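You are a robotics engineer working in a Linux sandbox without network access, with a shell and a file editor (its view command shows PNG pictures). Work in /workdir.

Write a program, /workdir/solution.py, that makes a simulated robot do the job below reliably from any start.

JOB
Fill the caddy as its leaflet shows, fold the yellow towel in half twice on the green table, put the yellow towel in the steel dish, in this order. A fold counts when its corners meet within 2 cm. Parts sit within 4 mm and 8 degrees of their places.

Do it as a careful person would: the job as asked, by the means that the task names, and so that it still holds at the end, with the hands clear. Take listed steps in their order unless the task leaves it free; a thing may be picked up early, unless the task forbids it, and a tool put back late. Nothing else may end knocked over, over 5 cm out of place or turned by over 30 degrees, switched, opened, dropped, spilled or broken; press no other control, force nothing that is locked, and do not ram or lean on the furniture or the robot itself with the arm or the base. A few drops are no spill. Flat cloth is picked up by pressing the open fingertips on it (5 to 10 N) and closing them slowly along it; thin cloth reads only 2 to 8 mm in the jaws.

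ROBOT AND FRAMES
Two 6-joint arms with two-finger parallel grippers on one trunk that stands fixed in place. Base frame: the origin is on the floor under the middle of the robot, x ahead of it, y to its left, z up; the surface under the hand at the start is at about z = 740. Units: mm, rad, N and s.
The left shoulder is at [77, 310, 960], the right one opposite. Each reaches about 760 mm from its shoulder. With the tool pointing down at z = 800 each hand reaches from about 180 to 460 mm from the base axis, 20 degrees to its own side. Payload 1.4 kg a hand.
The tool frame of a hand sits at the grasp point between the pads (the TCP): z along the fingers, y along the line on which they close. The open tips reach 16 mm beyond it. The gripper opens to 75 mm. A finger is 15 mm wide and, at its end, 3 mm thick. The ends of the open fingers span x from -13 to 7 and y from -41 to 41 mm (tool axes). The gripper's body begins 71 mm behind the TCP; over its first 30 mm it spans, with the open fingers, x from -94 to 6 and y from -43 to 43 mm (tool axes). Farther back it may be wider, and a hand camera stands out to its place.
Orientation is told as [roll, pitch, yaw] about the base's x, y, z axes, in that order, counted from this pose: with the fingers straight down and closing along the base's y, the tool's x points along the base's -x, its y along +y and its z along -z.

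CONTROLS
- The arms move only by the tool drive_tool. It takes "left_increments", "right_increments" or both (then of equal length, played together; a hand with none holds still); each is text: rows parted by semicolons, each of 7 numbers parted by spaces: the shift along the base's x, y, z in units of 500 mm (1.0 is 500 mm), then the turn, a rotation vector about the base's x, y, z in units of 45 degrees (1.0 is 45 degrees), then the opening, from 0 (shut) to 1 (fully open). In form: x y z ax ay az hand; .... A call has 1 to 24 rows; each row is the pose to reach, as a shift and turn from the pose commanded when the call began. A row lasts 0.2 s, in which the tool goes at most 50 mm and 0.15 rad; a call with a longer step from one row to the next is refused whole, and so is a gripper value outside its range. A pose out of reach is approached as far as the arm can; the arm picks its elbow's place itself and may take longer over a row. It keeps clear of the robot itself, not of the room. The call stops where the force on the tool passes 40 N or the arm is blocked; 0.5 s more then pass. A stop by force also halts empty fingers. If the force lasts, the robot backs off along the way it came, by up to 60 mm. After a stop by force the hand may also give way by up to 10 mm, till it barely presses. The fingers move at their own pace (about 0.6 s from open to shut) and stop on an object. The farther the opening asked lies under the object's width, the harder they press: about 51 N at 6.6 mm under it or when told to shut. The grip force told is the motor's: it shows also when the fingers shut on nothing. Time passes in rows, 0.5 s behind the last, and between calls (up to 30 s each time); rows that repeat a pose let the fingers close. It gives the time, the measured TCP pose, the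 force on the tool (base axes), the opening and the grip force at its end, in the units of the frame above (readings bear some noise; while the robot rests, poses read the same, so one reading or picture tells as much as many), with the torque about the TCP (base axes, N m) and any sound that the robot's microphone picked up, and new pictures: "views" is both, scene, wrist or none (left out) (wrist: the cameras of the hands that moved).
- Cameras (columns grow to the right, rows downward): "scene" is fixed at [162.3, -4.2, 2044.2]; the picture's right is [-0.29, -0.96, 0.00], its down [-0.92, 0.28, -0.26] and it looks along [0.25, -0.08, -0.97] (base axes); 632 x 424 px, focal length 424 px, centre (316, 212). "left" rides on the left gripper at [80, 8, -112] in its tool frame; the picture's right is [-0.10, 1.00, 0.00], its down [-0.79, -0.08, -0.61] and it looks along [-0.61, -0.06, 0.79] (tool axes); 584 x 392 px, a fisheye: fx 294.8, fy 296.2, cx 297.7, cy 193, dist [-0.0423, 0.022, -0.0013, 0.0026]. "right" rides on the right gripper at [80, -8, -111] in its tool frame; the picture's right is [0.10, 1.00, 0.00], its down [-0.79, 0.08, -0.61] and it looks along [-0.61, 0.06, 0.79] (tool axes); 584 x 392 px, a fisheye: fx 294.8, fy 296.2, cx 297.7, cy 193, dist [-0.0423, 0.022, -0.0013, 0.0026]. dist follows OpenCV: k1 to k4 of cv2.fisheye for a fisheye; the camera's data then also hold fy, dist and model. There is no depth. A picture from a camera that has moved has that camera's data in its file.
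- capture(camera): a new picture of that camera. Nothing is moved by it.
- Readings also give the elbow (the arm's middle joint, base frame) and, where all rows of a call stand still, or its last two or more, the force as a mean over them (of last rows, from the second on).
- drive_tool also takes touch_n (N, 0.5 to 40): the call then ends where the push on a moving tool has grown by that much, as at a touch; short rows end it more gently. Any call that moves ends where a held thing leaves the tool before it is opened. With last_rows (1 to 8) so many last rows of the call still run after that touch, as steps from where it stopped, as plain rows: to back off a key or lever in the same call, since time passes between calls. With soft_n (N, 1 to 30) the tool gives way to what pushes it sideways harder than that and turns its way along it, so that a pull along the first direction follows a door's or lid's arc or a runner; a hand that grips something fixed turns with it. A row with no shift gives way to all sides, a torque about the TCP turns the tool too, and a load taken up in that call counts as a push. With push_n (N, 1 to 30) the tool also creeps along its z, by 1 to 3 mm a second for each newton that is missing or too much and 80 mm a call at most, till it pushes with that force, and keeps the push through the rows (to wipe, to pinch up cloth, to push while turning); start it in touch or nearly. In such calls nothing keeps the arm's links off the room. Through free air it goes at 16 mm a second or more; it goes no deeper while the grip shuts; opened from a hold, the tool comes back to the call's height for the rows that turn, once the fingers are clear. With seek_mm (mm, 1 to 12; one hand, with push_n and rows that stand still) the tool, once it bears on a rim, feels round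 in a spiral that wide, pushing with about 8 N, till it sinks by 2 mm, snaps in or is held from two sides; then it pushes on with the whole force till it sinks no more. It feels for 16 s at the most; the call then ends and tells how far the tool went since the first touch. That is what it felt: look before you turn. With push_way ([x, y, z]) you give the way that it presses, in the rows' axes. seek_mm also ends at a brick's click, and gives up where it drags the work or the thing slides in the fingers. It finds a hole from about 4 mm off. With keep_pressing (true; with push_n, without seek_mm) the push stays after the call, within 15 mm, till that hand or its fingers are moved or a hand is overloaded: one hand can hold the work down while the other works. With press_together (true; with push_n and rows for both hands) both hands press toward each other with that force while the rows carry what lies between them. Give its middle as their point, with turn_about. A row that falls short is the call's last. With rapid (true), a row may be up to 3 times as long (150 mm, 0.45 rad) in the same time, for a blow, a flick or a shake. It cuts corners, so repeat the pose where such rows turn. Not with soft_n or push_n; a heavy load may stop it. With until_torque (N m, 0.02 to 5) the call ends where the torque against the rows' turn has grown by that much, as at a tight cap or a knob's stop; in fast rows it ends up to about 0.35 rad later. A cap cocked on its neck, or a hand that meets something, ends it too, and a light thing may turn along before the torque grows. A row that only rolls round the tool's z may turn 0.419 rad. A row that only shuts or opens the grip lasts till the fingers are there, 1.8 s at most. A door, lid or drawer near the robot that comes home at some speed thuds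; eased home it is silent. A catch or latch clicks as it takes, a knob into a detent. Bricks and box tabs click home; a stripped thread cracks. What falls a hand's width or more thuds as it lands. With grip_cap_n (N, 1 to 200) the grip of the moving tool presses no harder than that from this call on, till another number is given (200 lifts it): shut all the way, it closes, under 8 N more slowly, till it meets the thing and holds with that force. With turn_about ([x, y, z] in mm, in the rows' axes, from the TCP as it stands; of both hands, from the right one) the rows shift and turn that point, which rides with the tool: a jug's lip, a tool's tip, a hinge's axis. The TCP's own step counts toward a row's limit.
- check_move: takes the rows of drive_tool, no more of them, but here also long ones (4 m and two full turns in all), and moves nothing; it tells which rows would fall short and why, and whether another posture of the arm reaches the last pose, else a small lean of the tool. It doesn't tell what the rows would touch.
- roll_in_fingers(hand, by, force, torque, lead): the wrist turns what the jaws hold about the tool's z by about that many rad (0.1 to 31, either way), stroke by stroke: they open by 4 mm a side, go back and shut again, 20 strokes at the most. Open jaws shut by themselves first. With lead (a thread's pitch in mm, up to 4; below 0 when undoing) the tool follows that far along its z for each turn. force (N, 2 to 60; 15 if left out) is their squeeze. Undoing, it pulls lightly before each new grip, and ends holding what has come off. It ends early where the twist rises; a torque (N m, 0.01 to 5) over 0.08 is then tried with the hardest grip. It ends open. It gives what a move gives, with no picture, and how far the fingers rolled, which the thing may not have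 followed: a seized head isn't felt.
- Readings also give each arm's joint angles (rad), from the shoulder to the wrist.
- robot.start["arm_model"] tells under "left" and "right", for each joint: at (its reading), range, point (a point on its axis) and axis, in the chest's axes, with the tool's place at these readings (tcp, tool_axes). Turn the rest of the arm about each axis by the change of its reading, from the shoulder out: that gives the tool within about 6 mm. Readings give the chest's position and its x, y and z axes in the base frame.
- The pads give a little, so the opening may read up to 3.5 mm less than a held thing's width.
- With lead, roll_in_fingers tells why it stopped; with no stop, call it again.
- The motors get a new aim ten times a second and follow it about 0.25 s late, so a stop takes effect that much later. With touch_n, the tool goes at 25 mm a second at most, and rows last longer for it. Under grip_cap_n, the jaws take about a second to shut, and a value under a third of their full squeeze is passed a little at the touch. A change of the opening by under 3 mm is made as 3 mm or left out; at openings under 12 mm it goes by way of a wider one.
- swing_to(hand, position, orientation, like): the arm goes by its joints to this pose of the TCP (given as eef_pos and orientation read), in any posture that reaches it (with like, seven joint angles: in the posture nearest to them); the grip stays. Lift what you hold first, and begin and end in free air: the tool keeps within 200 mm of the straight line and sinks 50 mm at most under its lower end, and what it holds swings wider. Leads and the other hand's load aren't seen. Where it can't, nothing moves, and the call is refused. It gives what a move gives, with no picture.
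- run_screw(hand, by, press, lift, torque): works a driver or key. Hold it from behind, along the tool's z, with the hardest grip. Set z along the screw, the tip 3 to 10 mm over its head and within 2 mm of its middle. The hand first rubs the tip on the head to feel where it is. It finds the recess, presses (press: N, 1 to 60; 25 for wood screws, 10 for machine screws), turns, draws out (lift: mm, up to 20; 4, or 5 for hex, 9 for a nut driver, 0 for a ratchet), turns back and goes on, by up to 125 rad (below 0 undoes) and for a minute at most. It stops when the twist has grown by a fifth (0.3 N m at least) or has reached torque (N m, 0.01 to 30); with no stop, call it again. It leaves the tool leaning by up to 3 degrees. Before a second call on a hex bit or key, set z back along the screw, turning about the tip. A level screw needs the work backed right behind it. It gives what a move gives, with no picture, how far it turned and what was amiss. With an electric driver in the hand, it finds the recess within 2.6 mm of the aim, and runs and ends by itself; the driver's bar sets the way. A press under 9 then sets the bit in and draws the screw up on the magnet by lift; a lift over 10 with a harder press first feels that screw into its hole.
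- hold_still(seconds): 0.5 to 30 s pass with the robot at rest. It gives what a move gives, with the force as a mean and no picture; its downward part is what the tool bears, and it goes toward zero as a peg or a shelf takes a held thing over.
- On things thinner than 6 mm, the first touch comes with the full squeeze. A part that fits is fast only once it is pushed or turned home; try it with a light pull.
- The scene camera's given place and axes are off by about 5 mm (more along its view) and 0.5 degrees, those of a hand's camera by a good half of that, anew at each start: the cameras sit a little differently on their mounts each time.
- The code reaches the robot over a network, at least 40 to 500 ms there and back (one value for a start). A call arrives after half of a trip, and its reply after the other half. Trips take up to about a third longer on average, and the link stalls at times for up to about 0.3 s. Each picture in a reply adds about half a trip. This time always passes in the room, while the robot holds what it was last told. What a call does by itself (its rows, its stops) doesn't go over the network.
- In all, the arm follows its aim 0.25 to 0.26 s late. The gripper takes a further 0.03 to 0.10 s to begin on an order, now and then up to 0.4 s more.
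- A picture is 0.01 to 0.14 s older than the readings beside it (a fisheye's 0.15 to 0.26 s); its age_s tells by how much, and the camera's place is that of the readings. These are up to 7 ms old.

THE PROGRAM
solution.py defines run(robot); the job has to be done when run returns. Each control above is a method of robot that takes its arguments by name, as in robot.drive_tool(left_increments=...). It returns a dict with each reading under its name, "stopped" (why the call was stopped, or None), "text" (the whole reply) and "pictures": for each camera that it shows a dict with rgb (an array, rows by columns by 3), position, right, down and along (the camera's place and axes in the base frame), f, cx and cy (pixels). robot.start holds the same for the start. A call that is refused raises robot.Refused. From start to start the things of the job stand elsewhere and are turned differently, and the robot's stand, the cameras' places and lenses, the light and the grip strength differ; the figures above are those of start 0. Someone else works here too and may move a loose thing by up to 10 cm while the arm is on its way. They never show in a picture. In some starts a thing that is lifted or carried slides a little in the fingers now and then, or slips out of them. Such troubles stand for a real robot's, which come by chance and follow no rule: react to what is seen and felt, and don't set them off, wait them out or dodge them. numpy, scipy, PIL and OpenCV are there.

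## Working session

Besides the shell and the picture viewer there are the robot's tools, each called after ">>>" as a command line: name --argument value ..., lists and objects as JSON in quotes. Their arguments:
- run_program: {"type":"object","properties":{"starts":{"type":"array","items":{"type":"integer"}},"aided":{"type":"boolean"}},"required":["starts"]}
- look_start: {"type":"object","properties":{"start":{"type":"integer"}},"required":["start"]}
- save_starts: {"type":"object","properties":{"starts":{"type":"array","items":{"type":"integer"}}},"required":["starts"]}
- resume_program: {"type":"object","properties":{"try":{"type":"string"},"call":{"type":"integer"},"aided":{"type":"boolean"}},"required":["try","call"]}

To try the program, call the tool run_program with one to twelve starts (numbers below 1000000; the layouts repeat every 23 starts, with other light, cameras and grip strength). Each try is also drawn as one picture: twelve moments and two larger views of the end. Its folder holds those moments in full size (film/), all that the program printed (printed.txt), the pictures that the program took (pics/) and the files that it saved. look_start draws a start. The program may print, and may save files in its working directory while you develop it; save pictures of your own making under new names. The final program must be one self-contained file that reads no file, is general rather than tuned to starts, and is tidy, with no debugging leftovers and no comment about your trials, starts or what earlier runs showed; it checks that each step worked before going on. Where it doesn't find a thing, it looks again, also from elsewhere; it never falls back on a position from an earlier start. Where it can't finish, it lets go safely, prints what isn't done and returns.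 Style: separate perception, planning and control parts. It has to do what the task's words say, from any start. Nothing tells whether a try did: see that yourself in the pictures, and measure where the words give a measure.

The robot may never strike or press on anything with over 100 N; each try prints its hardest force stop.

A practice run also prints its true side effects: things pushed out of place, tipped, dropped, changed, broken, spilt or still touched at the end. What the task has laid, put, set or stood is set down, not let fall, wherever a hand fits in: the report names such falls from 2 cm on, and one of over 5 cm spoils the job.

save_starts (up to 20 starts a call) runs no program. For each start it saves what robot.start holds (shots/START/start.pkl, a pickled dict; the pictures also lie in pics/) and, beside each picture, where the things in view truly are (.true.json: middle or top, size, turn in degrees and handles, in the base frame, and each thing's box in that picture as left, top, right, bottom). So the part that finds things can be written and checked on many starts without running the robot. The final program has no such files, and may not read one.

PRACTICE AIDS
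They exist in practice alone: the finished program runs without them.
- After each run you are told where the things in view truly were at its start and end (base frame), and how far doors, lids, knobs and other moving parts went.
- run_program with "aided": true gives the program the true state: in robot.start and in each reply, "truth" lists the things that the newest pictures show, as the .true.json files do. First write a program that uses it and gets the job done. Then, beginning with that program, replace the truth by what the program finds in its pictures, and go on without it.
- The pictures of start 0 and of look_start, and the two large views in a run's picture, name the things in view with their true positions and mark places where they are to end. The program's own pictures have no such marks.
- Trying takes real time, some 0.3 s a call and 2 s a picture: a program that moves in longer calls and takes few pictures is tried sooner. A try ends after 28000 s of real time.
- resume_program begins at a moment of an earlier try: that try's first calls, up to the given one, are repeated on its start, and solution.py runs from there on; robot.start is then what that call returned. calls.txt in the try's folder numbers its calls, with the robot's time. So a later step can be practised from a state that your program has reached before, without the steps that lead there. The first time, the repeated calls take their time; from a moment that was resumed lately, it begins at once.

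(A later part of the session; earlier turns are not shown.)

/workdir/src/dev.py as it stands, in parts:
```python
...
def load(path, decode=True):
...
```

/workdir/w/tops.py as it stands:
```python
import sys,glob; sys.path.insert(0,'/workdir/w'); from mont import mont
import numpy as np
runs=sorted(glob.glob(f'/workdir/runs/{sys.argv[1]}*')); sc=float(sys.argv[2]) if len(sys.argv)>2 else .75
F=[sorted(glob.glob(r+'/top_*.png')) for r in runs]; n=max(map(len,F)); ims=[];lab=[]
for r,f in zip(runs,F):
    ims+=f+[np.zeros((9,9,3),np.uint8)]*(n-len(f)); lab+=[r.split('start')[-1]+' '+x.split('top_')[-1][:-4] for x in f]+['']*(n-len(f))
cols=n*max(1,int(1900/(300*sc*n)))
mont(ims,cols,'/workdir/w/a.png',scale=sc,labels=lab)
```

>>> run_program --starts '[34,35,36,37,38,39,40,41,42,43,44,45]' --aided true

```text
start 34: the program ran to its end; ended at 342 s after 177 calls; force stops 1, the hardest at 40 N; side effects: none; picture: runs/019_start34/film.png
truly, at the start (base frame, mm): wooden caddy middle [340.0, 323.0, 752.0], turned -97.0 degrees; lather bowl middle [458.0, 407.0, 761.0], turned 7.0 degrees; lather brush middle [449.0, 319.0, 785.0], turned 0.0 degrees; wax stick middle [499.0, 234.0, 768.0], turned 125.0 degrees; aftershave flask middle [625.0, 305.0, 785.0], turned 53.0 degrees; talc shaker middle [532.0, 137.0, 777.0], turned 87.0 degrees; beard oil middle [576.0, 223.0, 772.0], turned 136.0 degrees; soap cake middle [472.0, 153.0, 753.0], turned 10.0 degrees; bowl lid middle [601.0, 403.0, 753.0], turned 152.0 degrees; yellow towel middle [465.0, -84.0, 759.0], its own corners [[482.0, 4.0, 743.0], [363.0, -118.0, 749.0], [456.0, -246.0, 743.0], [555.0, -73.0, 743.0]], 33% lying open; green table top [610.0, -50.0, 740.0], turned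 -90.0 degrees; steel dish top [445.0, -435.0, 744.0], turned -90.0 degrees
truly, at the end (base frame, mm): wooden caddy middle [340.0, 323.0, 752.0], turned -97.0 degrees; lather bowl middle [336.0, 390.0, 768.0], turned 10.0 degrees; lather brush middle [361.0, 325.0, 792.0], turned 32.0 degrees; wax stick middle [310.0, 330.0, 775.0], turned 142.0 degrees; aftershave flask middle [353.0, 277.0, 792.0], turned 49.0 degrees; talc shaker middle [314.0, 238.0, 784.0], turned 92.0 degrees; beard oil middle [301.0, 286.0, 779.0], turned -173.0 degrees; bowl lid middle [336.0, 389.0, 796.0], turned 159.0 degrees; yellow towel middle [527.0, -132.0, 753.0], its own corners [[480.0, -4.0, 744.0], [423.0, -261.0, 744.0], [665.0, -305.0, 743.0], [566.0, -72.0, 743.0]], 53% lying open; green table top [610.0, -50.0, 740.0], turned -90.0 degrees; steel dish top [445.0, -435.0, 744.0], turned -90.0 degrees; steel dish middle [445.0, -435.0, 755.0], turned -90.0 degrees
Trying again: the flask does not go into its seat.
filled True 149 V 3 22
TROUBLE the right hand cannot reach the towel's corner 177

start 35: the program ran to its end; ended at 723 s after 352 calls; force stops 0; side effects: none; picture: runs/019_start35/film.png
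truly, at the start (base frame, mm): wooden caddy middle [295.0, 86.0, 752.0], turned -86.0 degrees; lather bowl middle [332.0, 258.0, 761.0], turned -32.0 degrees; lather brush middle [448.0, 267.0, 785.0], turned 114.0 degrees; wax stick middle [386.0, -142.0, 768.0], turned -139.0 degrees; aftershave flask middle [465.0, -139.0, 785.0], turned -73.0 degrees; talc shaker middle [403.0, 114.0, 777.0], turned -60.0 degrees; beard oil middle [553.0, 252.0, 772.0], turned -27.0 degrees; soap cake middle [475.0, -6.0, 753.0], turned 91.0 degrees; bowl lid middle [482.0, 78.0, 753.0], turned 173.0 degrees; yellow towel middle [452.0, -309.0, 758.0], its own corners [[456.0, -243.0, 743.0], [369.0, -373.0, 747.0], [488.0, -469.0, 743.0], [540.0, -273.0, 743.0]], 33% lying open; green table top [560.0, -250.0, 740.0], turned -90.0 degrees; steel dish top [395.0, -635.0, 744.0], turned -90.0 degrees; label feeder middle [441.0, 730.0, 777.0], turned -90.0 degrees
truly, at the end (base frame, mm): wooden caddy middle [304.0, 214.0, 752.0], turned -92.0 degrees; lather brush middle [324.0, 218.0, 792.0], turned 58.0 degrees; wax stick middle [274.0, 219.0, 775.0], turned -109.0 degrees; aftershave flask middle [320.0, 169.0, 792.0], turned -48.0 degrees; talc shaker middle [285.0, 129.0, 784.0], turned -92.0 degrees; beard oil middle [268.0, 175.0, 779.0], turned -94.0 degrees; bowl lid middle [294.0, 281.0, 796.0], turned 160.0 degrees; yellow towel middle [393.0, -635.0, 760.0], its own corners [[302.0, -685.0, 775.0], [315.0, -703.0, 766.0], [314.0, -710.0, 749.0], [305.0, -682.0, 747.0]], 25% lying open; green table top [560.0, -250.0, 740.0], turned -90.0 degrees; steel dish top [395.0, -635.0, 744.0], turned -90.0 degrees; steel dish middle [395.0, -635.0, 755.0], turned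 -90.0 degrees
truly, parts that move: mailer right inner wall turns from 90 (shut) to 0 (open) degrees: -0 at the start, -0 to -0 on the way, -0 at the end; mailer right wall top turns from 90 (shut) to 0 (open) degrees: -0 at the start, -0 to -0 on the way, -0 at the end
filled True 124 V 1 22
slid True
f1 207 293 -3 e10 [  7. -15.   7.] e23 [22. -7.  4.] max 282.0 call 302
f2 206 149 -3 e10 [ 12. -15.  -9.] e23 [21. -7.  4.] max 22.0 call 328
TROUBLE the towel is not where it was 352

start 36: the program ran to its end; ended at 678 s after 375 calls; force stops 0; side effects: none; picture: runs/019_start36/film.png
truly, at the start (base frame, mm): wooden caddy middle [295.0, 181.0, 752.0], turned -94.0 degrees; lather bowl middle [329.0, 352.0, 761.0], turned -151.0 degrees; lather brush middle [489.0, 254.0, 785.0], turned 48.0 degrees; wax stick middle [431.0, 132.0, 768.0], turned 171.0 degrees; aftershave flask middle [526.0, 118.0, 785.0], turned 8.0 degrees; talc shaker middle [429.0, 282.0, 777.0], turned -20.0 degrees; beard oil middle [303.0, -117.0, 772.0], turned 2.0 degrees; soap cake middle [393.0, -43.0, 753.0], turned -17.0 degrees; bowl lid middle [444.0, 361.0, 753.0], turned -124.0 degrees; yellow towel middle [359.0, -212.0, 760.0], its own corners [[375.0, -128.0, 743.0], [247.0, -209.0, 765.0], [309.0, -368.0, 743.0], [474.0, -216.0, 743.0]], 35% lying open; green table top [510.0, -150.0, 740.0], turned -90.0 degrees; steel dish top [345.0, -535.0, 744.0], turned -90.0 degrees; caddy leaflet middle [718.0, 181.0, 873.0], turned -98.0 degrees
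truly, at the end (base frame, mm): wooden caddy middle [300.0, 244.0, 752.0], turned -91.0 degrees; lather bowl middle [289.0, 309.0, 768.0], turned -172.0 degrees; lather brush middle [320.0, 247.0, 792.0], turned -13.0 degrees; wax stick middle [270.0, 248.0, 775.0], turned 169.0 degrees; aftershave flask middle [317.0, 200.0, 792.0], turned -17.0 degrees; talc shaker middle [282.0, 158.0, 784.0], turned -60.0 degrees; beard oil middle [265.0, 204.0, 779.0], turned 41.0 degrees; yellow towel middle [346.0, -525.0, 762.0], its own corners [[271.0, -583.0, 747.0], [252.0, -514.0, 747.0], [254.0, -588.0, 759.0], [267.0, -605.0, 752.0]], 25% lying open; green table top [510.0, -150.0, 740.0], turned -90.0 degrees; steel dish top [345.0, -535.0, 744.0], turned -90.0 degrees; steel dish middle [345.0, -535.0, 755.0], turned -90.0 degrees
filled True 127 V 1 15
slid True
f1 202 292 3 e10 [-51. -17.  -5.] e23 [-12.   8.  -5.] max 274.0 call 324
f2 218 143 0 e10 [-52. -17.  -6.] e23 [-10.  12.   0.] max 55.0 call 350
TROUBLE the towel is not where it was 375

start 37: the program ran to its end; ended at 539 s after 315 calls; force stops 0; side effects: none; picture: runs/019_start37/film.png
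truly, at the start (base frame, mm): wooden caddy middle [201.0, -19.0, 752.0], turned 96.0 degrees; lather bowl middle [320.0, 158.0, 761.0], turned 25.0 degrees; lather brush middle [344.0, 312.0, 785.0], turned -39.0 degrees; wax stick middle [240.0, 292.0, 768.0], turned -128.0 degrees; aftershave flask middle [471.0, 215.0, 785.0], turned 92.0 degrees; talc shaker middle [400.0, 38.0, 777.0], turned 2.0 degrees; beard oil middle [481.0, 153.0, 772.0], turned -158.0 degrees; soap cake middle [487.0, 40.0, 753.0], turned 115.0 degrees; bowl lid middle [471.0, 341.0, 753.0], turned -55.0 degrees; yellow towel middle [356.0, -201.0, 762.0], its own corners [[370.0, -135.0, 743.0], [262.0, -251.0, 749.0], [379.0, -366.0, 743.0], [443.0, -157.0, 743.0]], 31% lying open; green table top [460.0, -150.0, 740.0], turned -90.0 degrees; steel dish top [295.0, -535.0, 744.0], turned -90.0 degrees; caddy leaflet middle [658.0, 73.0, 873.0], turned -88.0 degrees
truly, at the end (base frame, mm): wooden caddy middle [261.0, -22.0, 752.0], turned 96.0 degrees; lather bowl middle [280.0, -85.0, 768.0], turned -8.0 degrees; lather brush middle [344.0, 312.0, 785.0], turned -39.0 degrees; wax stick middle [292.0, -22.0, 775.0], turned 135.0 degrees; aftershave flask middle [458.0, 276.0, 758.0], turned 6.0 degrees; talc shaker middle [268.0, 67.0, 784.0], turned -9.0 degrees; beard oil middle [291.0, 23.0, 779.0], turned 172.0 degrees; bowl lid middle [280.0, -85.0, 796.0], turned -121.0 degrees; yellow towel middle [362.0, -202.0, 761.0], its own corners [[379.0, -136.0, 743.0], [262.0, -251.0, 749.0], [379.0, -366.0, 743.0], [444.0, -157.0, 743.0]], 32% lying open; green table top [460.0, -150.0, 740.0], turned -90.0 degrees; steel dish top [295.0, -535.0, 744.0], turned -90.0 degrees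; label feeder middle [341.0, 830.0, 777.0], turned -90.0 degrees; caddy leaflet middle [658.0, 73.0, 873.0], turned -88.0 degrees
Trying again: the flask has slipped out of the fingers.
Trying again: the flask cannot be found.
Trying again: the flask cannot be found.
Trying again: the flask cannot be found.
Trying again: the flask cannot be found.
Trying again: the flask cannot be found.
Trying again: the flask cannot be found.
filled False 315 V 1 28

start 38: the program ran to its end; ended at 412 s after 234 calls; force stops 0; side effects: none; picture: runs/019_start38/film.png
truly, at the start (base frame, mm): wooden caddy middle [374.0, 253.0, 752.0], turned -79.0 degrees; lather bowl middle [343.0, 448.0, 761.0], turned 41.0 degrees; lather brush middle [421.0, 66.0, 785.0], turned 125.0 degrees; wax stick middle [521.0, 258.0, 768.0], turned 171.0 degrees; aftershave flask middle [526.0, 46.0, 785.0], turned -23.0 degrees; talc shaker middle [635.0, 168.0, 777.0], turned -42.0 degrees; beard oil middle [583.0, 418.0, 772.0], turned -24.0 degrees; soap cake middle [613.0, 253.0, 753.0], turned 76.0 degrees; bowl lid middle [503.0, 383.0, 753.0], turned 168.0 degrees; yellow towel middle [436.0, -116.0, 759.0], its own corners [[441.0, -46.0, 743.0], [350.0, -176.0, 748.0], [481.0, -281.0, 743.0], [525.0, -76.0, 743.0]], 34% lying open; green table top [560.0, -100.0, 740.0], turned -90.0 degrees; steel dish top [395.0, -485.0, 744.0], turned -90.0 degrees
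truly, at the end (base frame, mm): wooden caddy middle [374.0, 253.0, 752.0], turned -79.0 degrees; lather bowl middle [339.0, 443.0, 767.0], turned 21.0 degrees; lather brush middle [421.0, 66.0, 785.0], turned 125.0 degrees; wax stick middle [521.0, 258.0, 768.0], turned 171.0 degrees; aftershave flask middle [526.0, 46.0, 785.0], turned -23.0 degrees; talc shaker middle [635.0, 168.0, 777.0], turned -42.0 degrees; beard oil middle [583.0, 418.0, 772.0], turned -24.0 degrees; soap cake middle [613.0, 253.0, 753.0], turned 76.0 degrees; bowl lid middle [503.0, 383.0, 753.0], turned 168.0 degrees; yellow towel middle [436.0, -116.0, 759.0], its own corners [[441.0, -46.0, 743.0], [350.0, -176.0, 748.0], [481.0, -281.0, 743.0], [525.0, -76.0, 743.0]], 34% lying open; green table top [560.0, -100.0, 740.0], turned -90.0 degrees; steel dish top [395.0, -485.0, 744.0], turned -90.0 degrees; steel dish middle [395.0, -485.0, 755.0], turned -90.0 degrees
Trying again: the bowl has slipped out of the fingers.
Trying again: the bowl cannot be found.
Trying again: the bowl cannot be found.
Trying again: the bowl cannot be found.
Trying again: the bowl cannot be found.
Trying again: the bowl cannot be found.
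Trying again: the bowl cannot be found.
filled False 234 V 4 28

start 39: the program ran to its end; ended at 472 s after 231 calls; force stops 0; side effects: none; picture: runs/019_start39/film.png
truly, at the start (base frame, mm): wooden caddy middle [343.0, 300.0, 752.0], turned -99.0 degrees; lather bowl middle [453.0, 485.0, 761.0], turned 120.0 degrees; lather brush middle [513.0, 222.0, 785.0], turned -112.0 degrees; wax stick middle [617.0, 63.0, 768.0], turned 41.0 degrees; aftershave flask middle [581.0, 125.0, 785.0], turned 159.0 degrees; talc shaker middle [537.0, 483.0, 777.0], turned -149.0 degrees; beard oil middle [621.0, 320.0, 772.0], turned 56.0 degrees; soap cake middle [485.0, 286.0, 753.0], turned 12.0 degrees; bowl lid middle [476.0, 384.0, 753.0], turned -8.0 degrees; yellow towel middle [498.0, -118.0, 758.0], its own corners [[487.0, -35.0, 759.0], [389.0, -146.0, 749.0], [490.0, -291.0, 743.0], [566.0, -112.0, 745.0]], 37% lying open; green table top [610.0, -50.0, 740.0], turned -90.0 degrees; steel dish top [445.0, -435.0, 744.0], turned -90.0 degrees
truly, at the end (base frame, mm): wooden caddy middle [343.0, 300.0, 752.0], turned -99.0 degrees; lather bowl middle [342.0, 367.0, 768.0], turned 100.0 degrees; lather brush middle [363.0, 302.0, 792.0], turned -57.0 degrees; wax stick middle [313.0, 308.0, 775.0], turned 81.0 degrees; aftershave flask middle [353.0, 254.0, 792.0], turned -164.0 degrees; talc shaker middle [313.0, 217.0, 784.0], turned 173.0 degrees; beard oil middle [302.0, 265.0, 779.0], turned 106.0 degrees; bowl lid middle [343.0, 368.0, 796.0], turned -6.0 degrees; yellow towel middle [454.0, -81.0, 753.0], its own corners [[409.0, -192.0, 744.0], [572.0, 48.0, 745.0], [344.0, 61.0, 743.0], [424.0, -98.0, 743.0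]], 49% lying open; green table top [610.0, -50.0, 740.0], turned -90.0 degrees; steel dish top [445.0, -435.0, 744.0], turned -90.0 degrees; steel dish middle [445.0, -435.0, 755.0], turned -90.0 degrees
Trying again: things have been moved near the bowl.
Trying again: things have been moved near the bowl.
Trying again: the fingers have not got round the wax.
Trying again: the talc is not where it was.
filled True 146 V 3 22
TROUBLE the right hand was stopped on its way 231

start 40: the program ran to its end; ended at 566 s after 290 calls; force stops 0; side effects: none; picture: runs/019_start40/film.png
truly, at the start (base frame, mm): wooden caddy middle [381.0, -35.0, 752.0], turned -87.0 degrees; lather bowl middle [511.0, 116.0, 761.0], turned -164.0 degrees; lather brush middle [507.0, 44.0, 785.0], turned 5.0 degrees; wax stick middle [591.0, 170.0, 768.0], turned 122.0 degrees; aftershave flask middle [585.0, 37.0, 785.0], turned -54.0 degrees; talc shaker middle [350.0, 304.0, 777.0], turned 86.0 degrees; beard oil middle [383.0, 142.0, 772.0], turned 6.0 degrees; soap cake middle [489.0, -97.0, 753.0], turned -133.0 degrees; bowl lid middle [558.0, 279.0, 753.0], turned -129.0 degrees; yellow towel middle [474.0, -293.0, 758.0], its own corners [[482.0, -204.0, 749.0], [371.0, -317.0, 748.0], [458.0, -457.0, 743.0], [583.0, -288.0, 743.0]], 34% lying open; green table top [560.0, -250.0, 740.0], turned -90.0 degrees; steel dish top [395.0, -635.0, 744.0], turned -90.0 degrees; label feeder middle [441.0, 730.0, 777.0], turned -90.0 degrees
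truly, at the end (base frame, mm): wooden caddy middle [385.0, 205.0, 752.0], turned -91.0 degrees; lather bowl middle [373.0, 272.0, 768.0], turned 114.0 degrees; lather brush middle [404.0, 209.0, 792.0], turned -13.0 degrees; wax stick middle [354.0, 210.0, 775.0], turned 82.0 degrees; aftershave flask middle [402.0, 162.0, 792.0], turned -65.0 degrees; talc shaker middle [367.0, 119.0, 784.0], turned 27.0 degrees; beard oil middle [349.0, 166.0, 779.0], turned -25.0 degrees; bowl lid middle [374.0, 272.0, 796.0], turned -173.0 degrees; yellow towel middle [386.0, -652.0, 767.0], its own corners [[294.0, -602.0, 747.0], [333.0, -620.0, 793.0], [331.0, -638.0, 774.0], [285.0, -627.0, 747.0]], 23% lying open; green table top [560.0, -250.0, 740.0], turned -90.0 degrees; steel dish top [395.0, -635.0, 744.0], turned -90.0 degrees; steel dish middle [395.0, -635.0, 755.0], turned -90.0 degrees
truly, parts that move: mailer right inner wall turns from 90 (shut) to 0 (open) degrees: -0 at the start, -0 to -0 on the way, -0 at the end; mailer right wall top turns from 90 (shut) to 0 (open) degrees: -0 at the start, -0 to -0 on the way, -0 at the end
filled True 129 V 4 15
slid True
f1 211 291 -5 e10 [  9. -12.  10.] e23 [21.  1.  6.] max 279.0 call 244
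f2 189 278 -7 e10 [   6. -119.    7.] e23 [ 40. 110.   5.] max 275.0 call 267
TROUBLE the towel is not where it was 290

start 41: the program ran to its end; ended at 283 s after 141 calls; force stops 0; side effects: none; picture: runs/019_start41/film.png
truly, at the start (base frame, mm): wooden caddy middle [363.0, 275.0, 752.0], turned -94.0 degrees; lather bowl middle [385.0, 475.0, 761.0], turned -1.0 degrees; lather brush middle [382.0, 99.0, 785.0], turned -61.0 degrees; wax stick middle [587.0, 254.0, 768.0], turned -68.0 degrees; aftershave flask middle [584.0, 382.0, 785.0], turned -60.0 degrees; talc shaker middle [459.0, 381.0, 777.0], turned -14.0 degrees; beard oil middle [489.0, 189.0, 772.0], turned 61.0 degrees; soap cake middle [456.0, 113.0, 753.0], turned -165.0 degrees; bowl lid middle [554.0, 477.0, 753.0], turned -31.0 degrees; yellow towel middle [507.0, -69.0, 760.0], its own corners [[478.0, 16.0, 743.0], [418.0, -129.0, 748.0], [547.0, -230.0, 743.0], [587.0, -39.0, 743.0]], 33% lying open; green table top [560.0, -50.0, 740.0], turned -90.0 degrees; steel dish top [395.0, -435.0, 744.0], turned -90.0 degrees; steel dish middle [395.0, -435.0, 755.0], turned -90.0 degrees
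truly, at the end (base frame, mm): wooden caddy middle [363.0, 275.0, 752.0], turned -94.0 degrees; lather bowl middle [354.0, 341.0, 768.0], turned -21.0 degrees; lather brush middle [382.0, 279.0, 792.0], turned 13.0 degrees; wax stick middle [332.0, 282.0, 775.0], turned -66.0 degrees; aftershave flask middle [377.0, 231.0, 792.0], turned -111.0 degrees; talc shaker middle [340.0, 190.0, 784.0], turned -48.0 degrees; beard oil middle [326.0, 237.0, 779.0], turned 62.0 degrees; bowl lid middle [355.0, 341.0, 796.0], turned -42.0 degrees; yellow towel middle [548.0, -147.0, 751.0], its own corners [[501.0, 4.0, 747.0], [439.0, -216.0, 744.0], [663.0, -359.0, 743.0], [610.0, -77.0, 743.0]], 56% lying open; green table top [560.0, -50.0, 740.0], turned -90.0 degrees; steel dish top [395.0, -435.0, 744.0], turned -90.0 degrees; steel dish middle [395.0, -435.0, 755.0], turned -90.0 degrees
filled True 119 V 1 22
TROUBLE the right hand was stopped on its way 141

start 42: the program ran to its end; ended at 524 s after 298 calls; force stops 0; side effects: none; picture: runs/019_start42/film.png
truly, at the start (base frame, mm): wooden caddy middle [300.0, 267.0, 752.0], turned -77.0 degrees; lather bowl middle [355.0, 507.0, 761.0], turned 136.0 degrees; lather brush middle [576.0, 234.0, 785.0], turned -72.0 degrees; wax stick middle [585.0, 124.0, 768.0], turned 155.0 degrees; aftershave flask middle [536.0, 348.0, 785.0], turned 148.0 degrees; talc shaker middle [576.0, 468.0, 777.0], turned -25.0 degrees; beard oil middle [578.0, 66.0, 772.0], turned 171.0 degrees; soap cake middle [460.0, 545.0, 753.0], turned -144.0 degrees; bowl lid middle [451.0, 357.0, 753.0], turned 177.0 degrees; yellow towel middle [523.0, -22.0, 758.0], its own corners [[524.0, 49.0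, 743.0], [439.0, -87.0, 748.0], [570.0, -183.0, 743.0], [609.0, 15.0, 743.0]], 35% lying open; green table top [560.0, 0.0, 740.0], turned -90.0 degrees; steel dish top [395.0, -385.0, 744.0], turned -90.0 degrees; steel dish middle [395.0, -385.0, 755.0], turned -90.0 degrees
truly, at the end (base frame, mm): wooden caddy middle [300.0, 266.0, 752.0], turned -78.0 degrees; lather bowl middle [275.0, 328.0, 768.0], turned 109.0 degrees; lather brush middle [576.0, 234.0, 785.0], turned -72.0 degrees; wax stick middle [269.0, 265.0, 775.0], turned 105.0 degrees; aftershave flask middle [318.0, 206.0, 809.0], turned 113.0 degrees; talc shaker middle [303.0, 178.0, 784.0], turned -86.0 degrees; beard oil middle [276.0, 220.0, 779.0], turned 115.0 degrees; bowl lid middle [275.0, 328.0, 796.0], turned 147.0 degrees; yellow towel middle [523.0, -21.0, 757.0], its own corners [[524.0, 49.0, 743.0], [439.0, -87.0, 748.0], [570.0, -183.0, 743.0], [609.0, 15.0, 743.0]], 35% lying open; green table top [560.0, 0.0, 740.0], turned -90.0 degrees; steel dish top [395.0, -385.0, 744.0], turned -90.0 degrees; steel dish middle [395.0, -385.0, 755.0], turned -90.0 degrees
Trying again: the flask does not sit in its seat.
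Trying again: the right hand was stopped on its way.
Trying again: the flask has slipped out of the fingers.
Trying again: the flask cannot be found.
Trying again: the flask cannot be found.
Trying again: the flask cannot be found.
Trying again: the flask cannot be found.
filled False 298 V 4 22

start 43: the program ran to its end; ended at 777 s after 359 calls; force stops 0; side effects: face towel is still touched; picture: runs/019_start43/film.png
truly, at the start (base frame, mm): wooden caddy middle [281.0, 131.0, 752.0], turned -91.0 degrees; lather bowl middle [632.0, 150.0, 761.0], turned 4.0 degrees; lather brush middle [424.0, -7.0, 785.0], turned -164.0 degrees; wax stick middle [628.0, -31.0, 768.0], turned 149.0 degrees; aftershave flask middle [424.0, 231.0, 785.0], turned -164.0 degrees; talc shaker middle [607.0, 38.0, 777.0], turned -172.0 degrees; beard oil middle [350.0, 280.0, 772.0], turned -172.0 degrees; soap cake middle [468.0, 95.0, 753.0], turned 67.0 degrees; bowl lid middle [627.0, 366.0, 753.0], turned -85.0 degrees; yellow towel middle [418.0, -132.0, 758.0], its own corners [[415.0, -70.0, 743.0], [340.0, -211.0, 749.0], [490.0, -287.0, 743.0], [500.0, -80.0, 743.0]], 35% lying open; green table top [560.0, -150.0, 740.0], turned -90.0 degrees; steel dish top [395.0, -535.0, 744.0], turned -90.0 degrees
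truly, at the end (base frame, mm): wooden caddy middle [286.0, 244.0, 752.0], turned -91.0 degrees; lather bowl middle [275.0, 311.0, 768.0], turned -53.0 degrees; lather brush middle [306.0, 248.0, 792.0], turned -174.0 degrees; aftershave flask middle [303.0, 200.0, 792.0], turned 163.0 degrees; talc shaker middle [268.0, 156.0, 784.0], turned 146.0 degrees; beard oil middle [251.0, 204.0, 779.0], turned 142.0 degrees; bowl lid middle [275.0, 310.0, 796.0], turned -164.0 degrees; yellow towel middle [424.0, 41.0, 749.0], its own corners [[412.0, -192.0, 743.0], [548.0, 68.0, 743.0], [388.0, 268.0, 743.0], [271.0, 27.0, 743.0]], 67% lying open; green table top [560.0, -150.0, 740.0], turned -90.0 degrees; steel dish top [395.0, -535.0, 744.0], turned -90.0 degrees; steel dish middle [395.0, -535.0, 755.0], turned -90.0 degrees; caddy leaflet middle [783.0, 101.0, 873.0], turned -90.0 degrees
filled True 117 V 3 28
slid True
TROUBLE the right hand was stopped on its way 359

start 44: the program ran to its end; ended at 487 s after 270 calls; force stops 0; side effects: none; picture: runs/019_start44/film.png
truly, at the start (base frame, mm): wooden caddy middle [292.0, 138.0, 752.0], turned -81.0 degrees; lather bowl middle [388.0, 316.0, 761.0], turned 86.0 degrees; lather brush middle [448.0, 122.0, 785.0], turned 49.0 degrees; wax stick middle [407.0, 28.0, 768.0], turned 94.0 degrees; aftershave flask middle [590.0, 125.0, 785.0], turned 165.0 degrees; talc shaker middle [536.0, 60.0, 777.0], turned -18.0 degrees; beard oil middle [608.0, 265.0, 772.0], turned -174.0 degrees; soap cake middle [510.0, 186.0, 753.0], turned -7.0 degrees; bowl lid middle [531.0, 269.0, 753.0], turned -59.0 degrees; yellow towel middle [463.0, -144.0, 759.0], its own corners [[495.0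, -80.0, 743.0], [361.0, -169.0, 752.0], [439.0, -304.0, 743.0], [578.0, -139.0, 745.0]], 33% lying open; green table top [560.0, -150.0, 740.0], turned -90.0 degrees; steel dish top [395.0, -535.0, 744.0], turned -90.0 degrees
truly, at the end (base frame, mm): wooden caddy middle [298.0, 250.0, 752.0], turned -91.0 degrees; lather bowl middle [285.0, 317.0, 768.0], turned 47.0 degrees; lather brush middle [317.0, 254.0, 792.0], turned 17.0 degrees; wax stick middle [267.0, 255.0, 775.0], turned 84.0 degrees; aftershave flask middle [314.0, 207.0, 792.0], turned 135.0 degrees; talc shaker middle [280.0, 164.0, 784.0], turned -64.0 degrees; beard oil middle [264.0, 210.0, 779.0], turned 103.0 degrees; bowl lid middle [286.0, 317.0, 796.0], turned -90.0 degrees; yellow towel middle [396.0, -529.0, 760.0], its own corners [[286.0, -542.0, 747.0], [328.0, -555.0, 748.0], [365.0, -561.0, 788.0], [330.0, -537.0, 760.0]], 29% lying open; green table top [560.0, -150.0, 740.0], turned -90.0 degrees; steel dish top [395.0, -535.0, 744.0], turned -90.0 degrees; steel dish middle [395.0, -535.0, 755.0], turned -90.0 degrees; label feeder middle [441.0, 830.0, 777.0], turned -90.0 degrees
filled True 114 V 3 15
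slid True
f1 203 292 0 e10 [24.  0. 11.] e23 [ 9. -1. 10.] max 272.0 call 217
f2 242 172 -4 e10 [10. -8.  0.] e23 [ 52. -24.  19.] max 65.0 call 247
TROUBLE the towel is not where it was 270

start 45: the program ran to its end; ended at 817 s after 420 calls; force stops 0; side effects: none; picture: runs/019_start45/film.png
truly, at the start (base frame, mm): wooden caddy middle [292.0, 184.0, 752.0], turned -94.0 degrees; lather bowl middle [426.0, 239.0, 761.0], turned -109.0 degrees; lather brush middle [296.0, 348.0, 785.0], turned 107.0 degrees; wax stick middle [540.0, 314.0, 768.0], turned -31.0 degrees; aftershave flask middle [548.0, 180.0, 785.0], turned 121.0 degrees; talc shaker middle [604.0, 251.0, 777.0], turned -4.0 degrees; beard oil middle [400.0, -29.0, 772.0], turned 95.0 degrees; soap cake middle [496.0, 65.0, 753.0], turned -105.0 degrees; bowl lid middle [519.0, 379.0, 753.0], turned 173.0 degrees; yellow towel middle [501.0, -202.0, 758.0], its own corners [[474.0, -119.0, 756.0], [400.0, -251.0, 749.0], [522.0, -372.0, 743.0], [580.0, -185.0, 743.0]], 38% lying open; green table top [560.0, -150.0, 740.0], turned -90.0 degrees; steel dish top [395.0, -535.0, 744.0], turned -90.0 degrees
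truly, at the end (base frame, mm): wooden caddy middle [296.0, 252.0, 752.0], turned -90.0 degrees; lather bowl middle [285.0, 317.0, 768.0], turned -108.0 degrees; lather brush middle [316.0, 256.0, 792.0], turned 30.0 degrees; wax stick middle [266.0, 256.0, 775.0], turned -57.0 degrees; aftershave flask middle [313.0, 209.0, 792.0], turned 91.0 degrees; talc shaker middle [279.0, 165.0, 784.0], turned -66.0 degrees; beard oil middle [262.0, 212.0, 779.0], turned 119.0 degrees; bowl lid middle [285.0, 317.0, 796.0], turned 156.0 degrees; yellow towel middle [390.0, -532.0, 762.0], its own corners [[294.0, -467.0, 747.0], [306.0, -482.0, 756.0], [318.0, -539.0, 752.0], [298.0, -503.0, 747.0]], 24% lying open; green table top [560.0, -150.0, 740.0], turned -90.0 degrees; steel dish top [395.0, -535.0, 744.0], turned -90.0 degrees; steel dish middle [395.0, -535.0, 755.0], turned -90.0 degrees; label feeder middle [441.0, 830.0, 777.0], turned -90.0 degrees
filled True 144 V 4 22
slid True
f1 203 295 -1 e10 [  6. -10.   9.] e23 [16. -5.  6.] max 278.0 call 374
f2 200 157 1 e10 [24. -6. 10.] e23 [ 26. -32.   4.] max 96.0 call 397
TROUBLE the towel is not where it was 420
```

```bash
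cd /workdir && python w/tops.py 019_start 0.6 && for s in 34 39 41 43; do echo == $s; tail -6 runs/019_start$s/dbg.txt | cut -c1-220; tail -3 runs/019_start$s/calls.txt | cut -c1-330; done
```

```text
== 34
169 renewed right [ 1.6  1.4  2.7  0.2 -0.2 -0.3] None
175 hems corners [[480, -4, 744], [423, -261, 744], [665, -305, 743], [566, -72, 743]] open 0.53 top 787.0  
175    [] maxgap 353.0 e10 [ -57. -257.    0.] e23 [  99. -233.    0.] e03 [-86.  68.   1.]
175 drag right [474.4  -1.5 743. ] 1.49 [301.1  55.2 762. ]
177 sight right (array([32.5, 16.2,  0. ]), 3.37781576740362)
177 TROUBLE the right hand cannot reach the towel's corner
175 336.1 s capture
176 342.1 s drive_tool
177 342.3 s capture
== 39
214 hems corners [[346, -179, 743], [576, -157, 746], [379, 30, 743], [419, -123, 743]] open 0.42 top 781.0  
214    [] maxgap 272.0 e10 [230.  22.   3.] e23 [-40. 153.   0.] e03 [-73. -56.   0.]
214 drag right [ 571.3 -165.   743. ] 0.82 [549.3  18.6 762.3]
216 sight right (array([-2.5,  0.5, -0. ]), 0.8086517805536495)
222 pinch right 40.0 6.0 tilt 0.0 width 3.6
231 TROUBLE the right hand was stopped on its way
229 463.3 s drive_tool
230 469.0 s drive_tool
231 471.6 s drive_tool
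== 41
126 hems corners [[478, 16, 743], [418, -129, 748], [547, -230, 743], [587, -39, 743]] open 0.33 top 812.0  
126    [] maxgap 255.0 e10 [ -60. -145.    5.] e23 [ -40. -191.    0.] e03 [-109.   55.    0.]
126 drag right [ 551.3 -221.9  743. ] 1.06 [ 638.5 -329.5  762.1]
128 sight right (array([-0.3,  2.8, -0.1]), 0.362946838361247)
134 pinch right 40.0 6.0 tilt 8.55 width 3.0
141 TROUBLE the right hand was stopped on its way
139 276.2 s drive_tool
140 278.2 s drive_tool
141 282.8 s drive_tool
== 43
336 pinch right 40.0 6.0 tilt 28.5 width 5.6
349 hems corners [[427, -199, 743], [548, 68, 743], [388, 268, 743], [268, 21, 745]] open 0.69 top 774.0  
349    [(array([254.6,  21.3]), array([ 420.7, -194.1]), 1.3)] maxgap 469.0 e10 [121. 267.   0.] e23 [120. 247.  -2.] e03 [ 159. -220.   -2.]
352 sight left (array([-2.1,  3.1,  0. ]), 1.1103145528506018)
357 pinch left 40.0 6.0 tilt 0.0 width 4.5
359 TROUBLE the right hand was stopped on its way
357 769.3 s drive_tool
358 770.6 s drive_tool
359 776.4 s drive_tool
```

View /workdir/w/a.png

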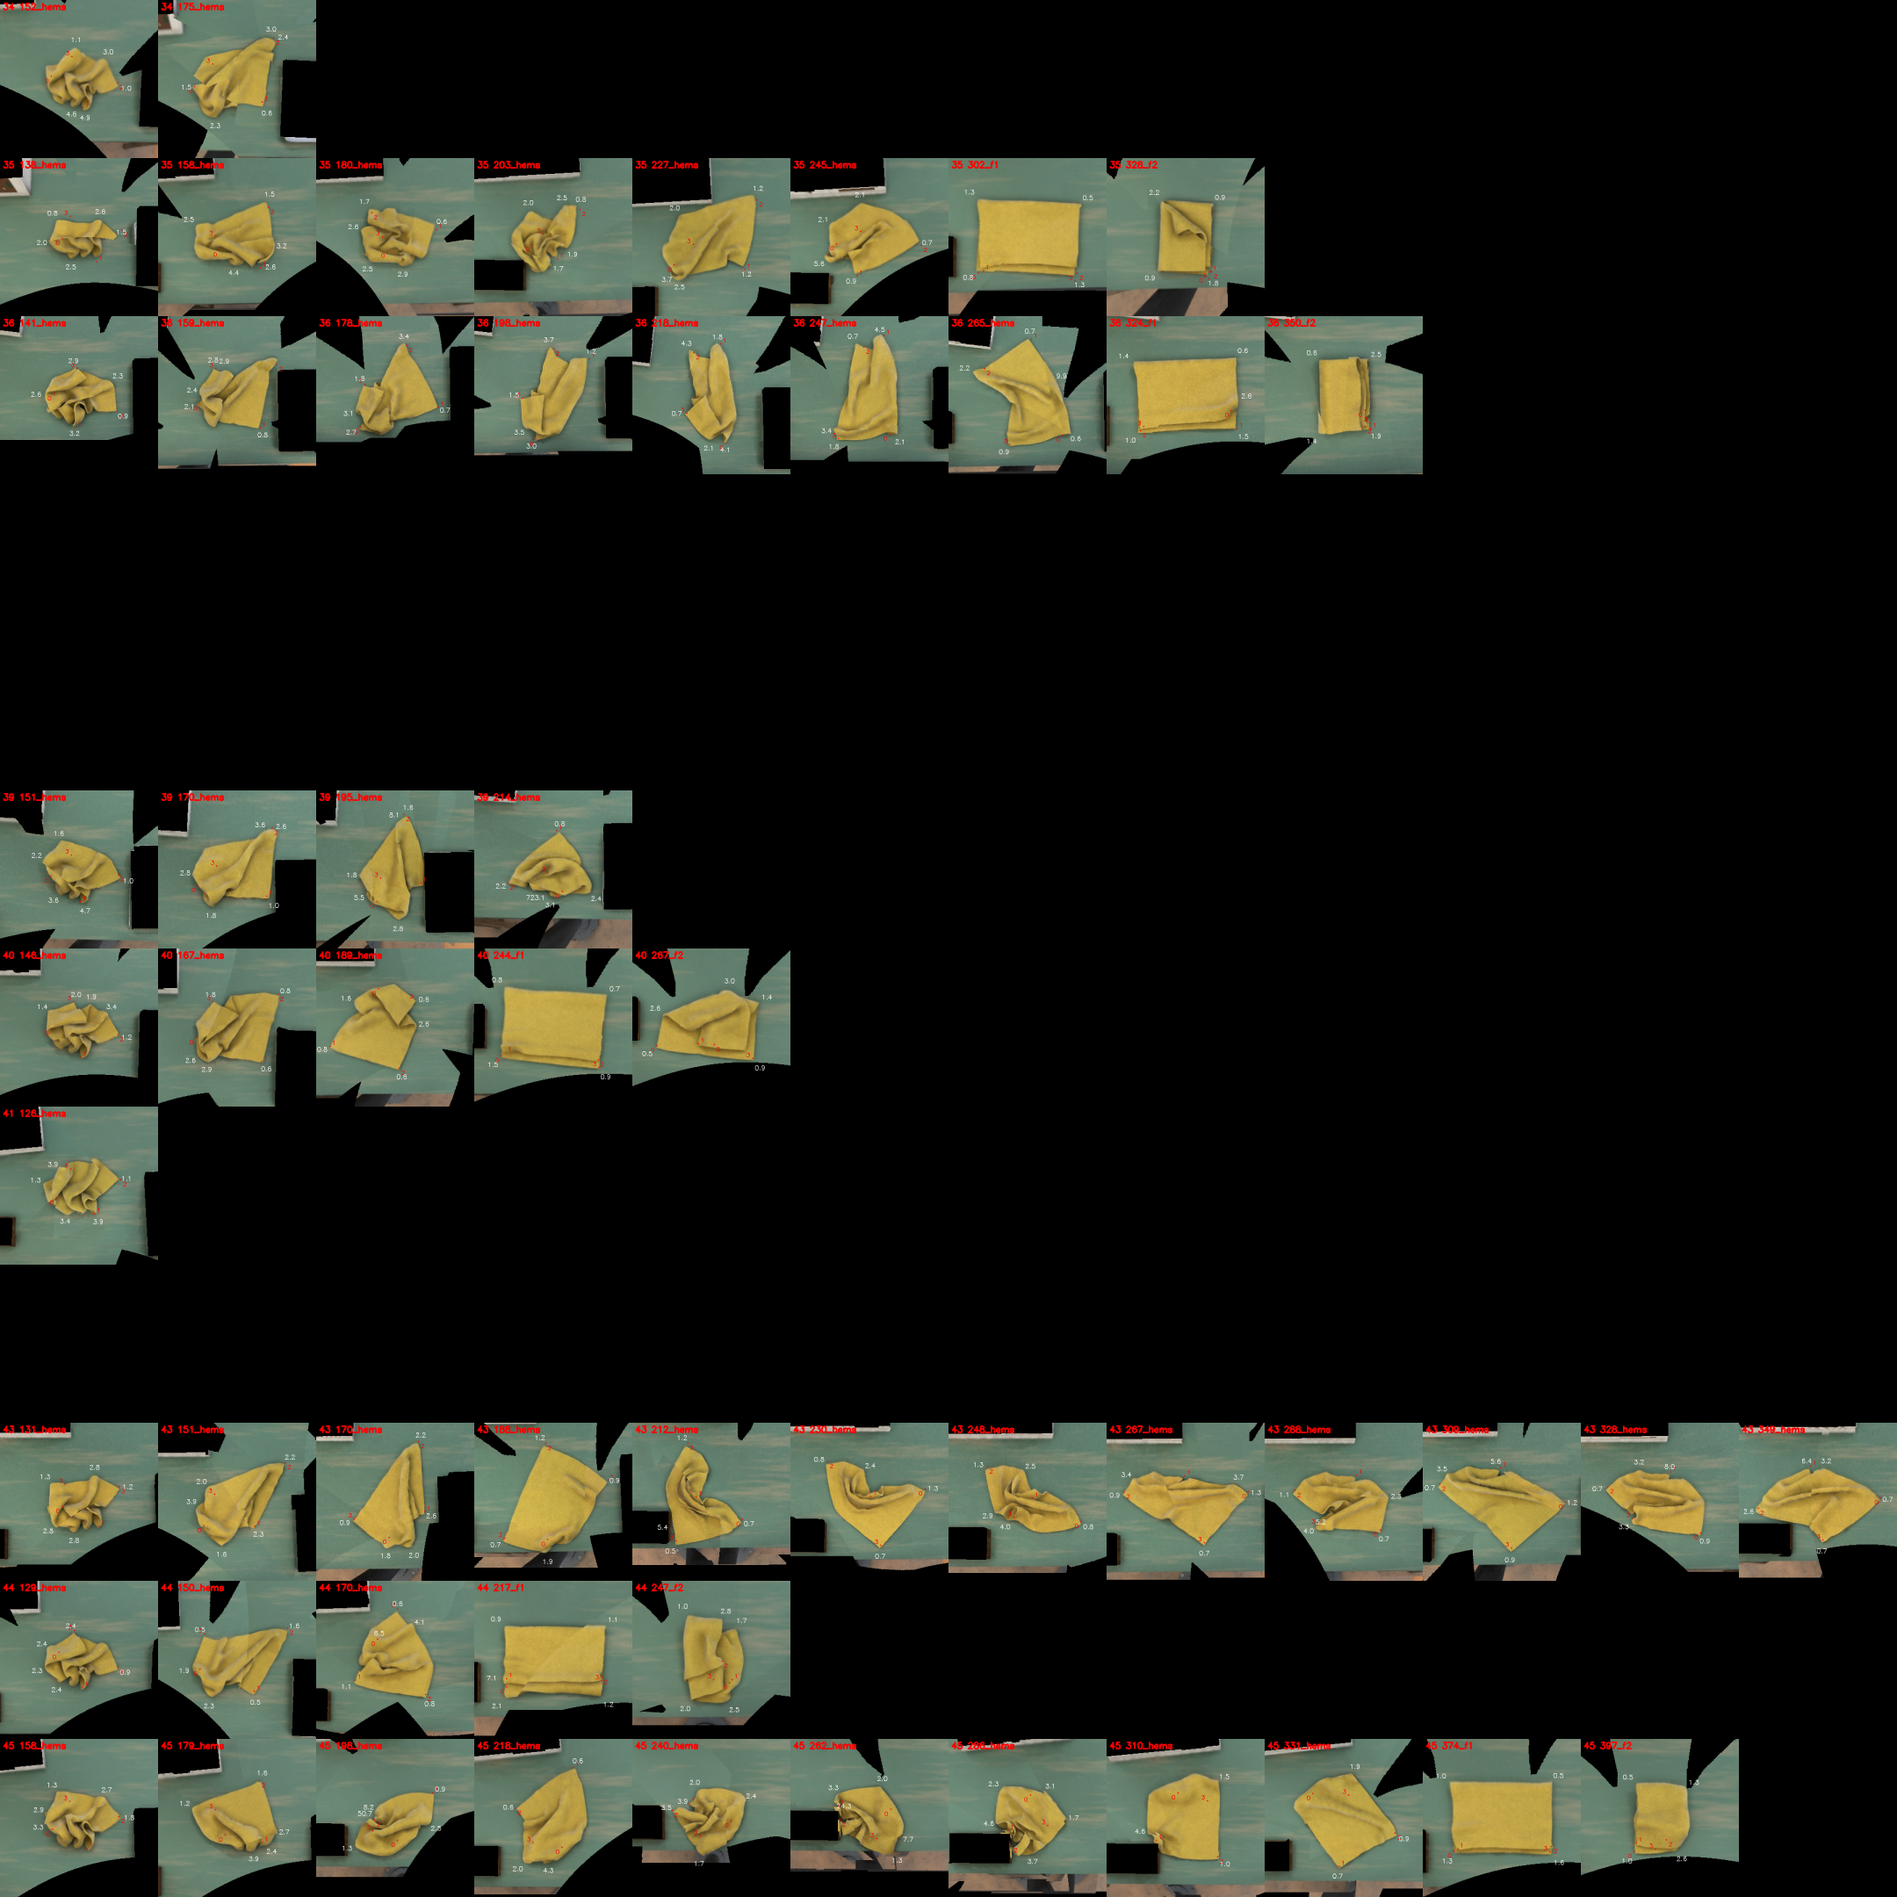

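```bash
cd /workdir
cat > w/stops.py <<'EOF'
import sys,glob; sys.path.insert(0,'/workdir/src')
import dev,numpy as np
for r in sorted(glob.glob(f'/workdir/runs/{sys.argv[1]}*')):
    for n,name,kw,rep in dev.load(r+'/log.pkl',False):
        t=rep.get('text','')
        if n and (rep.get('stopped') or 'out of reach' in t or 'sound' in t.lower()):
            print(r[-7:],n,name,(rep.get('stopped') or '')[:150],'|',[l[:200] for l in t.split('\n') if 'out of reach' in l or 'sound' in l.lower()],np.round(rep['left_eef_pos']),np.round(rep['right_eef_pos']))
EOF
python w/stops.py 019_
```

```text
start34 167 drive_tool stopped in row 4 (right hand): the force on the tool passed its limit at 40 N (the readings are from after the stop); the commanded pose is now the me | [] [276. 517. 957.] [ 661. -298.  788.]
start35 145 drive_tool stopped in row 3 (right hand): the held thing left the tool; the commanded pose is now the measured one | [] [262. 516. 959.] [ 497. -242.  765.]
start35 166 drive_tool stopped in row 3 (right hand): the held thing left the tool; the commanded pose is now the measured one | [] [262. 515. 959.] [ 550. -292.  758.]
start35 174 drive_tool  | ["right hand out of reach, approached as far as the arm can: row 4 (row 4: the arm can't take that pose from this posture; short by 13.0 mm and 0.0 rad)"] [262. 515. 959.] [583. -83. 788.]
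start35 209 drive_tool stopped in row 6 (right hand): the held thing left the tool; the commanded pose is now the measured one | [] [262. 515. 959.] [549. -67. 758.]
start35 335 drive_tool stopped in row 3 (right hand): the held thing left the tool; the commanded pose is now the measured one | [] [366. 134. 896.] [ 338. -172.  776.]
start36 204 drive_tool stopped in row 6 (right hand): the held thing left the tool; the commanded pose is now the measured one | [] [271. 522. 959.] [ 487. -343.  763.]
start36 274 drive_tool stopped in row 6 (left hand): the held thing left the tool; the commanded pose is now the measured one | [] [ 245. -103.  766.] [ 258. -515.  962.]
start36 358 drive_tool stopped in row 3 (right hand): the held thing left the tool; the commanded pose is now the measured one | [] [385. 148. 906.] [ 369. -155.  774.]
start37 105 drive_tool stopped in row 7 (left hand): the held thing left the tool; the commanded pose is now the measured one | [] [461. 206. 914.] [ 262. -523.  961.]
start38 22 drive_tool stopped in row 8 (left hand): the held thing left the tool; the commanded pose is now the measured one | [] [352. 365. 839.] [ 273. -522.  960.]
start39 229 drive_tool  | ["right hand out of reach, approached as far as the arm can: row 5 (row 5: the arm can't take that pose from this posture; short by 12.0 mm and 0.0 rad)"] [261. 513. 958.] [542.  39. 764.]
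start39 231 drive_tool  | ['right hand out of reach, approached as far as the arm can: row 9 (row 9: joint 4 at its end (1 is at the shoulder); short by 5.0 mm and 0.035 rad)'] [261. 513. 958.] [ 421.  -72. 1014.]
start41 141 drive_tool stopped in row 16 (right hand): the arm was blocked; the commanded pose is now the measured one | [] [273. 527. 958.] [ 176. -187. 1087.]
start42 149 drive_tool stopped in row 7 (right hand): the held thing left the tool; the commanded pose is now the measured one | [] [262. 512. 960.] [343. 137. 913.]
start43 146 drive_tool  | ["right hand out of reach, approached as far as the arm can: row 4 (row 4: the arm can't take that pose from this posture; short by 10.0 mm and 0.0 rad)"] [274. 529. 962.] [ 626. -375.  778.]
start43 274 drive_tool stopped in row 5 (right hand): the held thing left the tool; the commanded pose is now the measured one | [] [274. 529. 962.] [ 324. -170.  761.]
start43 294 drive_tool stopped in row 6 (right hand): the held thing left the tool; the commanded pose is now the measured one | [] [274. 529. 963.] [ 365. -183.  761.]
start43 315 drive_tool stopped in row 4 (right hand): the held thing left the tool; the commanded pose is now the measured one | [] [274. 530. 963.] [ 280. -162.  762.]
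start43 359 drive_tool  | ['right hand out of reach, approached as far as the arm can: row 24 (row 24: the arm would meet the other arm; short by 7.0 mm and 0.035 rad)'] [286.   9. 768.] [ 434. -175.  853.]
start44 136 drive_tool stopped in row 6 (right hand): the held thing left the tool; the commanded pose is now the measured one | [] [273. 524. 960.] [ 446. -276.  761.]
start44 156 drive_tool stopped in row 6 (right hand): the held thing left the tool; the commanded pose is now the measured one | [] [273. 525. 960.] [ 440. -286.  761.]
start44 187 drive_tool stopped in row 6 (right hand): the held thing left the tool; the commanded pose is now the measured one | [] [388.   7. 768.] [ 351. -202.  762.]
start45 165 drive_tool stopped in row 6 (right hand): the held thing left the tool; the commanded pose is now the measured one | [] [259. 522. 960.] [ 603. -148.  766.]
start45 211 drive_tool  | ["right hand out of reach, approached as far as the arm can: row 7 (row 7: the arm can't take that pose from this posture; short by 4.0 mm and 0.0 rad)"] [259. 522. 960.] [ 634. -132.  768.]
start45 213 drive_tool  | ["right hand out of reach, approached as far as the arm can: row 1 (row 1: the arm can't take that pose from this posture; short by 7.0 mm and 0.017 rad)"] [259. 522. 960.] [ 635. -132.  768.]
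start45 301 drive_tool  | ["right hand out of reach, approached as far as the arm can: row 5 (row 5: the arm can't take that pose from this posture; short by 12.0 mm and 0.0 rad)"] [259. 522. 960.] [582. -64. 800.]
```

```bash
cd /workdir && for s in 37 38 42; do echo == $s; grep -n -B9 -A2 "TROUBLE" runs/019_start$s/dbg.txt | grep -v "cannot be found" | cut -c1-150 | head -32; done
```

```text
== 37
75-96 down talc [ -0.4   0.7 -17.3] [-0.3  0.5  1. ]
76-99 seated talc 0.66 0.71 [ 0.2  0.2 -0.6] 0.42 True
77-99 == flask left 7 200.1
78-101 sight flask 0.73 [467.2 215.7 739.4] [468.2 216.5 740. ] None
79-103 gripped flask 34.4 [-1.7  0.3 -1.6]
80-104   grip 1.0 0.59 [-0.2 -0.2  0.1  0.2  0.3  0. ] None
81-104   grip 3.0 0.59 [-0.5 -0.1  0.8  0.2  0.1  0. ] None
82-104   grip 8.0 0.57 [-0.7 -0.1  1.2  0.2 -0.1 -0. ] None
83-104 place flask 0.0 48.0 17.7
84:105 TROUBLE the flask has slipped out of the fingers
85-107 renew left [ 0.3  0.  -0.3  0.1  0.1 -0.3]
86-108 renewed left [ 0.5  0.3 -0.3  0.1  0.1 -0.3] None
== 38
1-15 lost set() V 4 28
2-15 == bowl left 7 16.4
3-18 sight bowl 0.82 [327.3 449.5 740.6] [327.5 449.6 740. ] True
4-20 gripped bowl 56.7 [-1.  -0.6  0.3]
5-21   grip 1.0 0.61 [ 0.4 -0.4  0.2 -0.2 -0.6 -0. ] True
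6-21   grip 3.0 0.57 [-0.1 -0.4  0.5 -0.2 -0.3 -0. ] True
7-21   grip 8.0 0.56 [-0.7 -0.3  0.9 -0.2  0.1  0. ] True
8-21 place bowl 0.0 69.66 18.0
9:22 TROUBLE the bowl has slipped out of the fingers
10-24 renew left [-0.6 -0.1  0.9  0.  -0.4 -0.5]
11-25 renewed left [-0.6 -0.1  0.9  0.  -0.4 -0.5] None
== 42
105-106 hover flask [-4.5 -0.   7.7] True
106-107 enter flask [-3.  -0.9 -0.9] [-1.   0.6  6.9]
107-109   grip 1.0 0.72 [ 0.  -0.   0.1 -0.  -0.   0. ] True
108-109   grip 3.0 0.7 [ 0. -0.  0. -0. -0.  0.] True
109-109   grip 8.0 0.7 [ 0.1 -0.  -0.  -0.  -0.   0. ] True
110-109 hover flask [-6.2  0.3  8.2] True
111-110 enter flask [-0.2 -0.1 -7.5] [-1.4 -0.5  0.3]
112-111 down flask [ -2.6   0.3 -17.3] [-1.9  1.2  1.6]
113-114 seated flask 0.57 0.74 [ 1.1 -0.9 -4.1] 1.42 True
114:114 TROUBLE the flask does not sit in its seat
115-115 == flask right 32 219.7
116-119 sight flask 0.66 [328.9 230.2 744.4] [329.4 226.4 742.9] True
--
149-141 hover flask [-0.6 -4.8  0.5] True
150-142 enter flask [ 0.4 -3.6 -7.5] [0.7 0.5 1.4]
151-143 down flask [-0.2 -2.3 -8.2] [-4.3 -9.4  2.9]
152-145   grip 1.0 0.14 [-0.8  0.2 -0.1  0.1  0.3 -0. ] True
153-145   grip 3.0 0.2 [-3.5 -0.3 -1.6 -0.1  1.4 -0. ] True
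154-145   grip 8.0 0.34 [-0.7 -0.1 -8.2 -0.  -1.4  0. ] True
155-145 hover flask [-1.2  0.5  7.2] True
156-146 enter flask [-1.4  0.  -5.6] [3.  7.4 0.6]
157-147 down flask [ 0.3 -0.2 -6.8] [-1.  -1.4  5.3]
158:149 TROUBLE the right hand was stopped on its way
159-150 place flask 0.0 48.0 16.62
160:152 TROUBLE the flask has slipped out of the fingers
161-155 renew right [ 2.2 -1.6 -1.3 -0.1  0.2 -0.1]
162-156 renewed right [ 2.2 -1.6 -1.3 -0.1  0.2 -0.1] None
```

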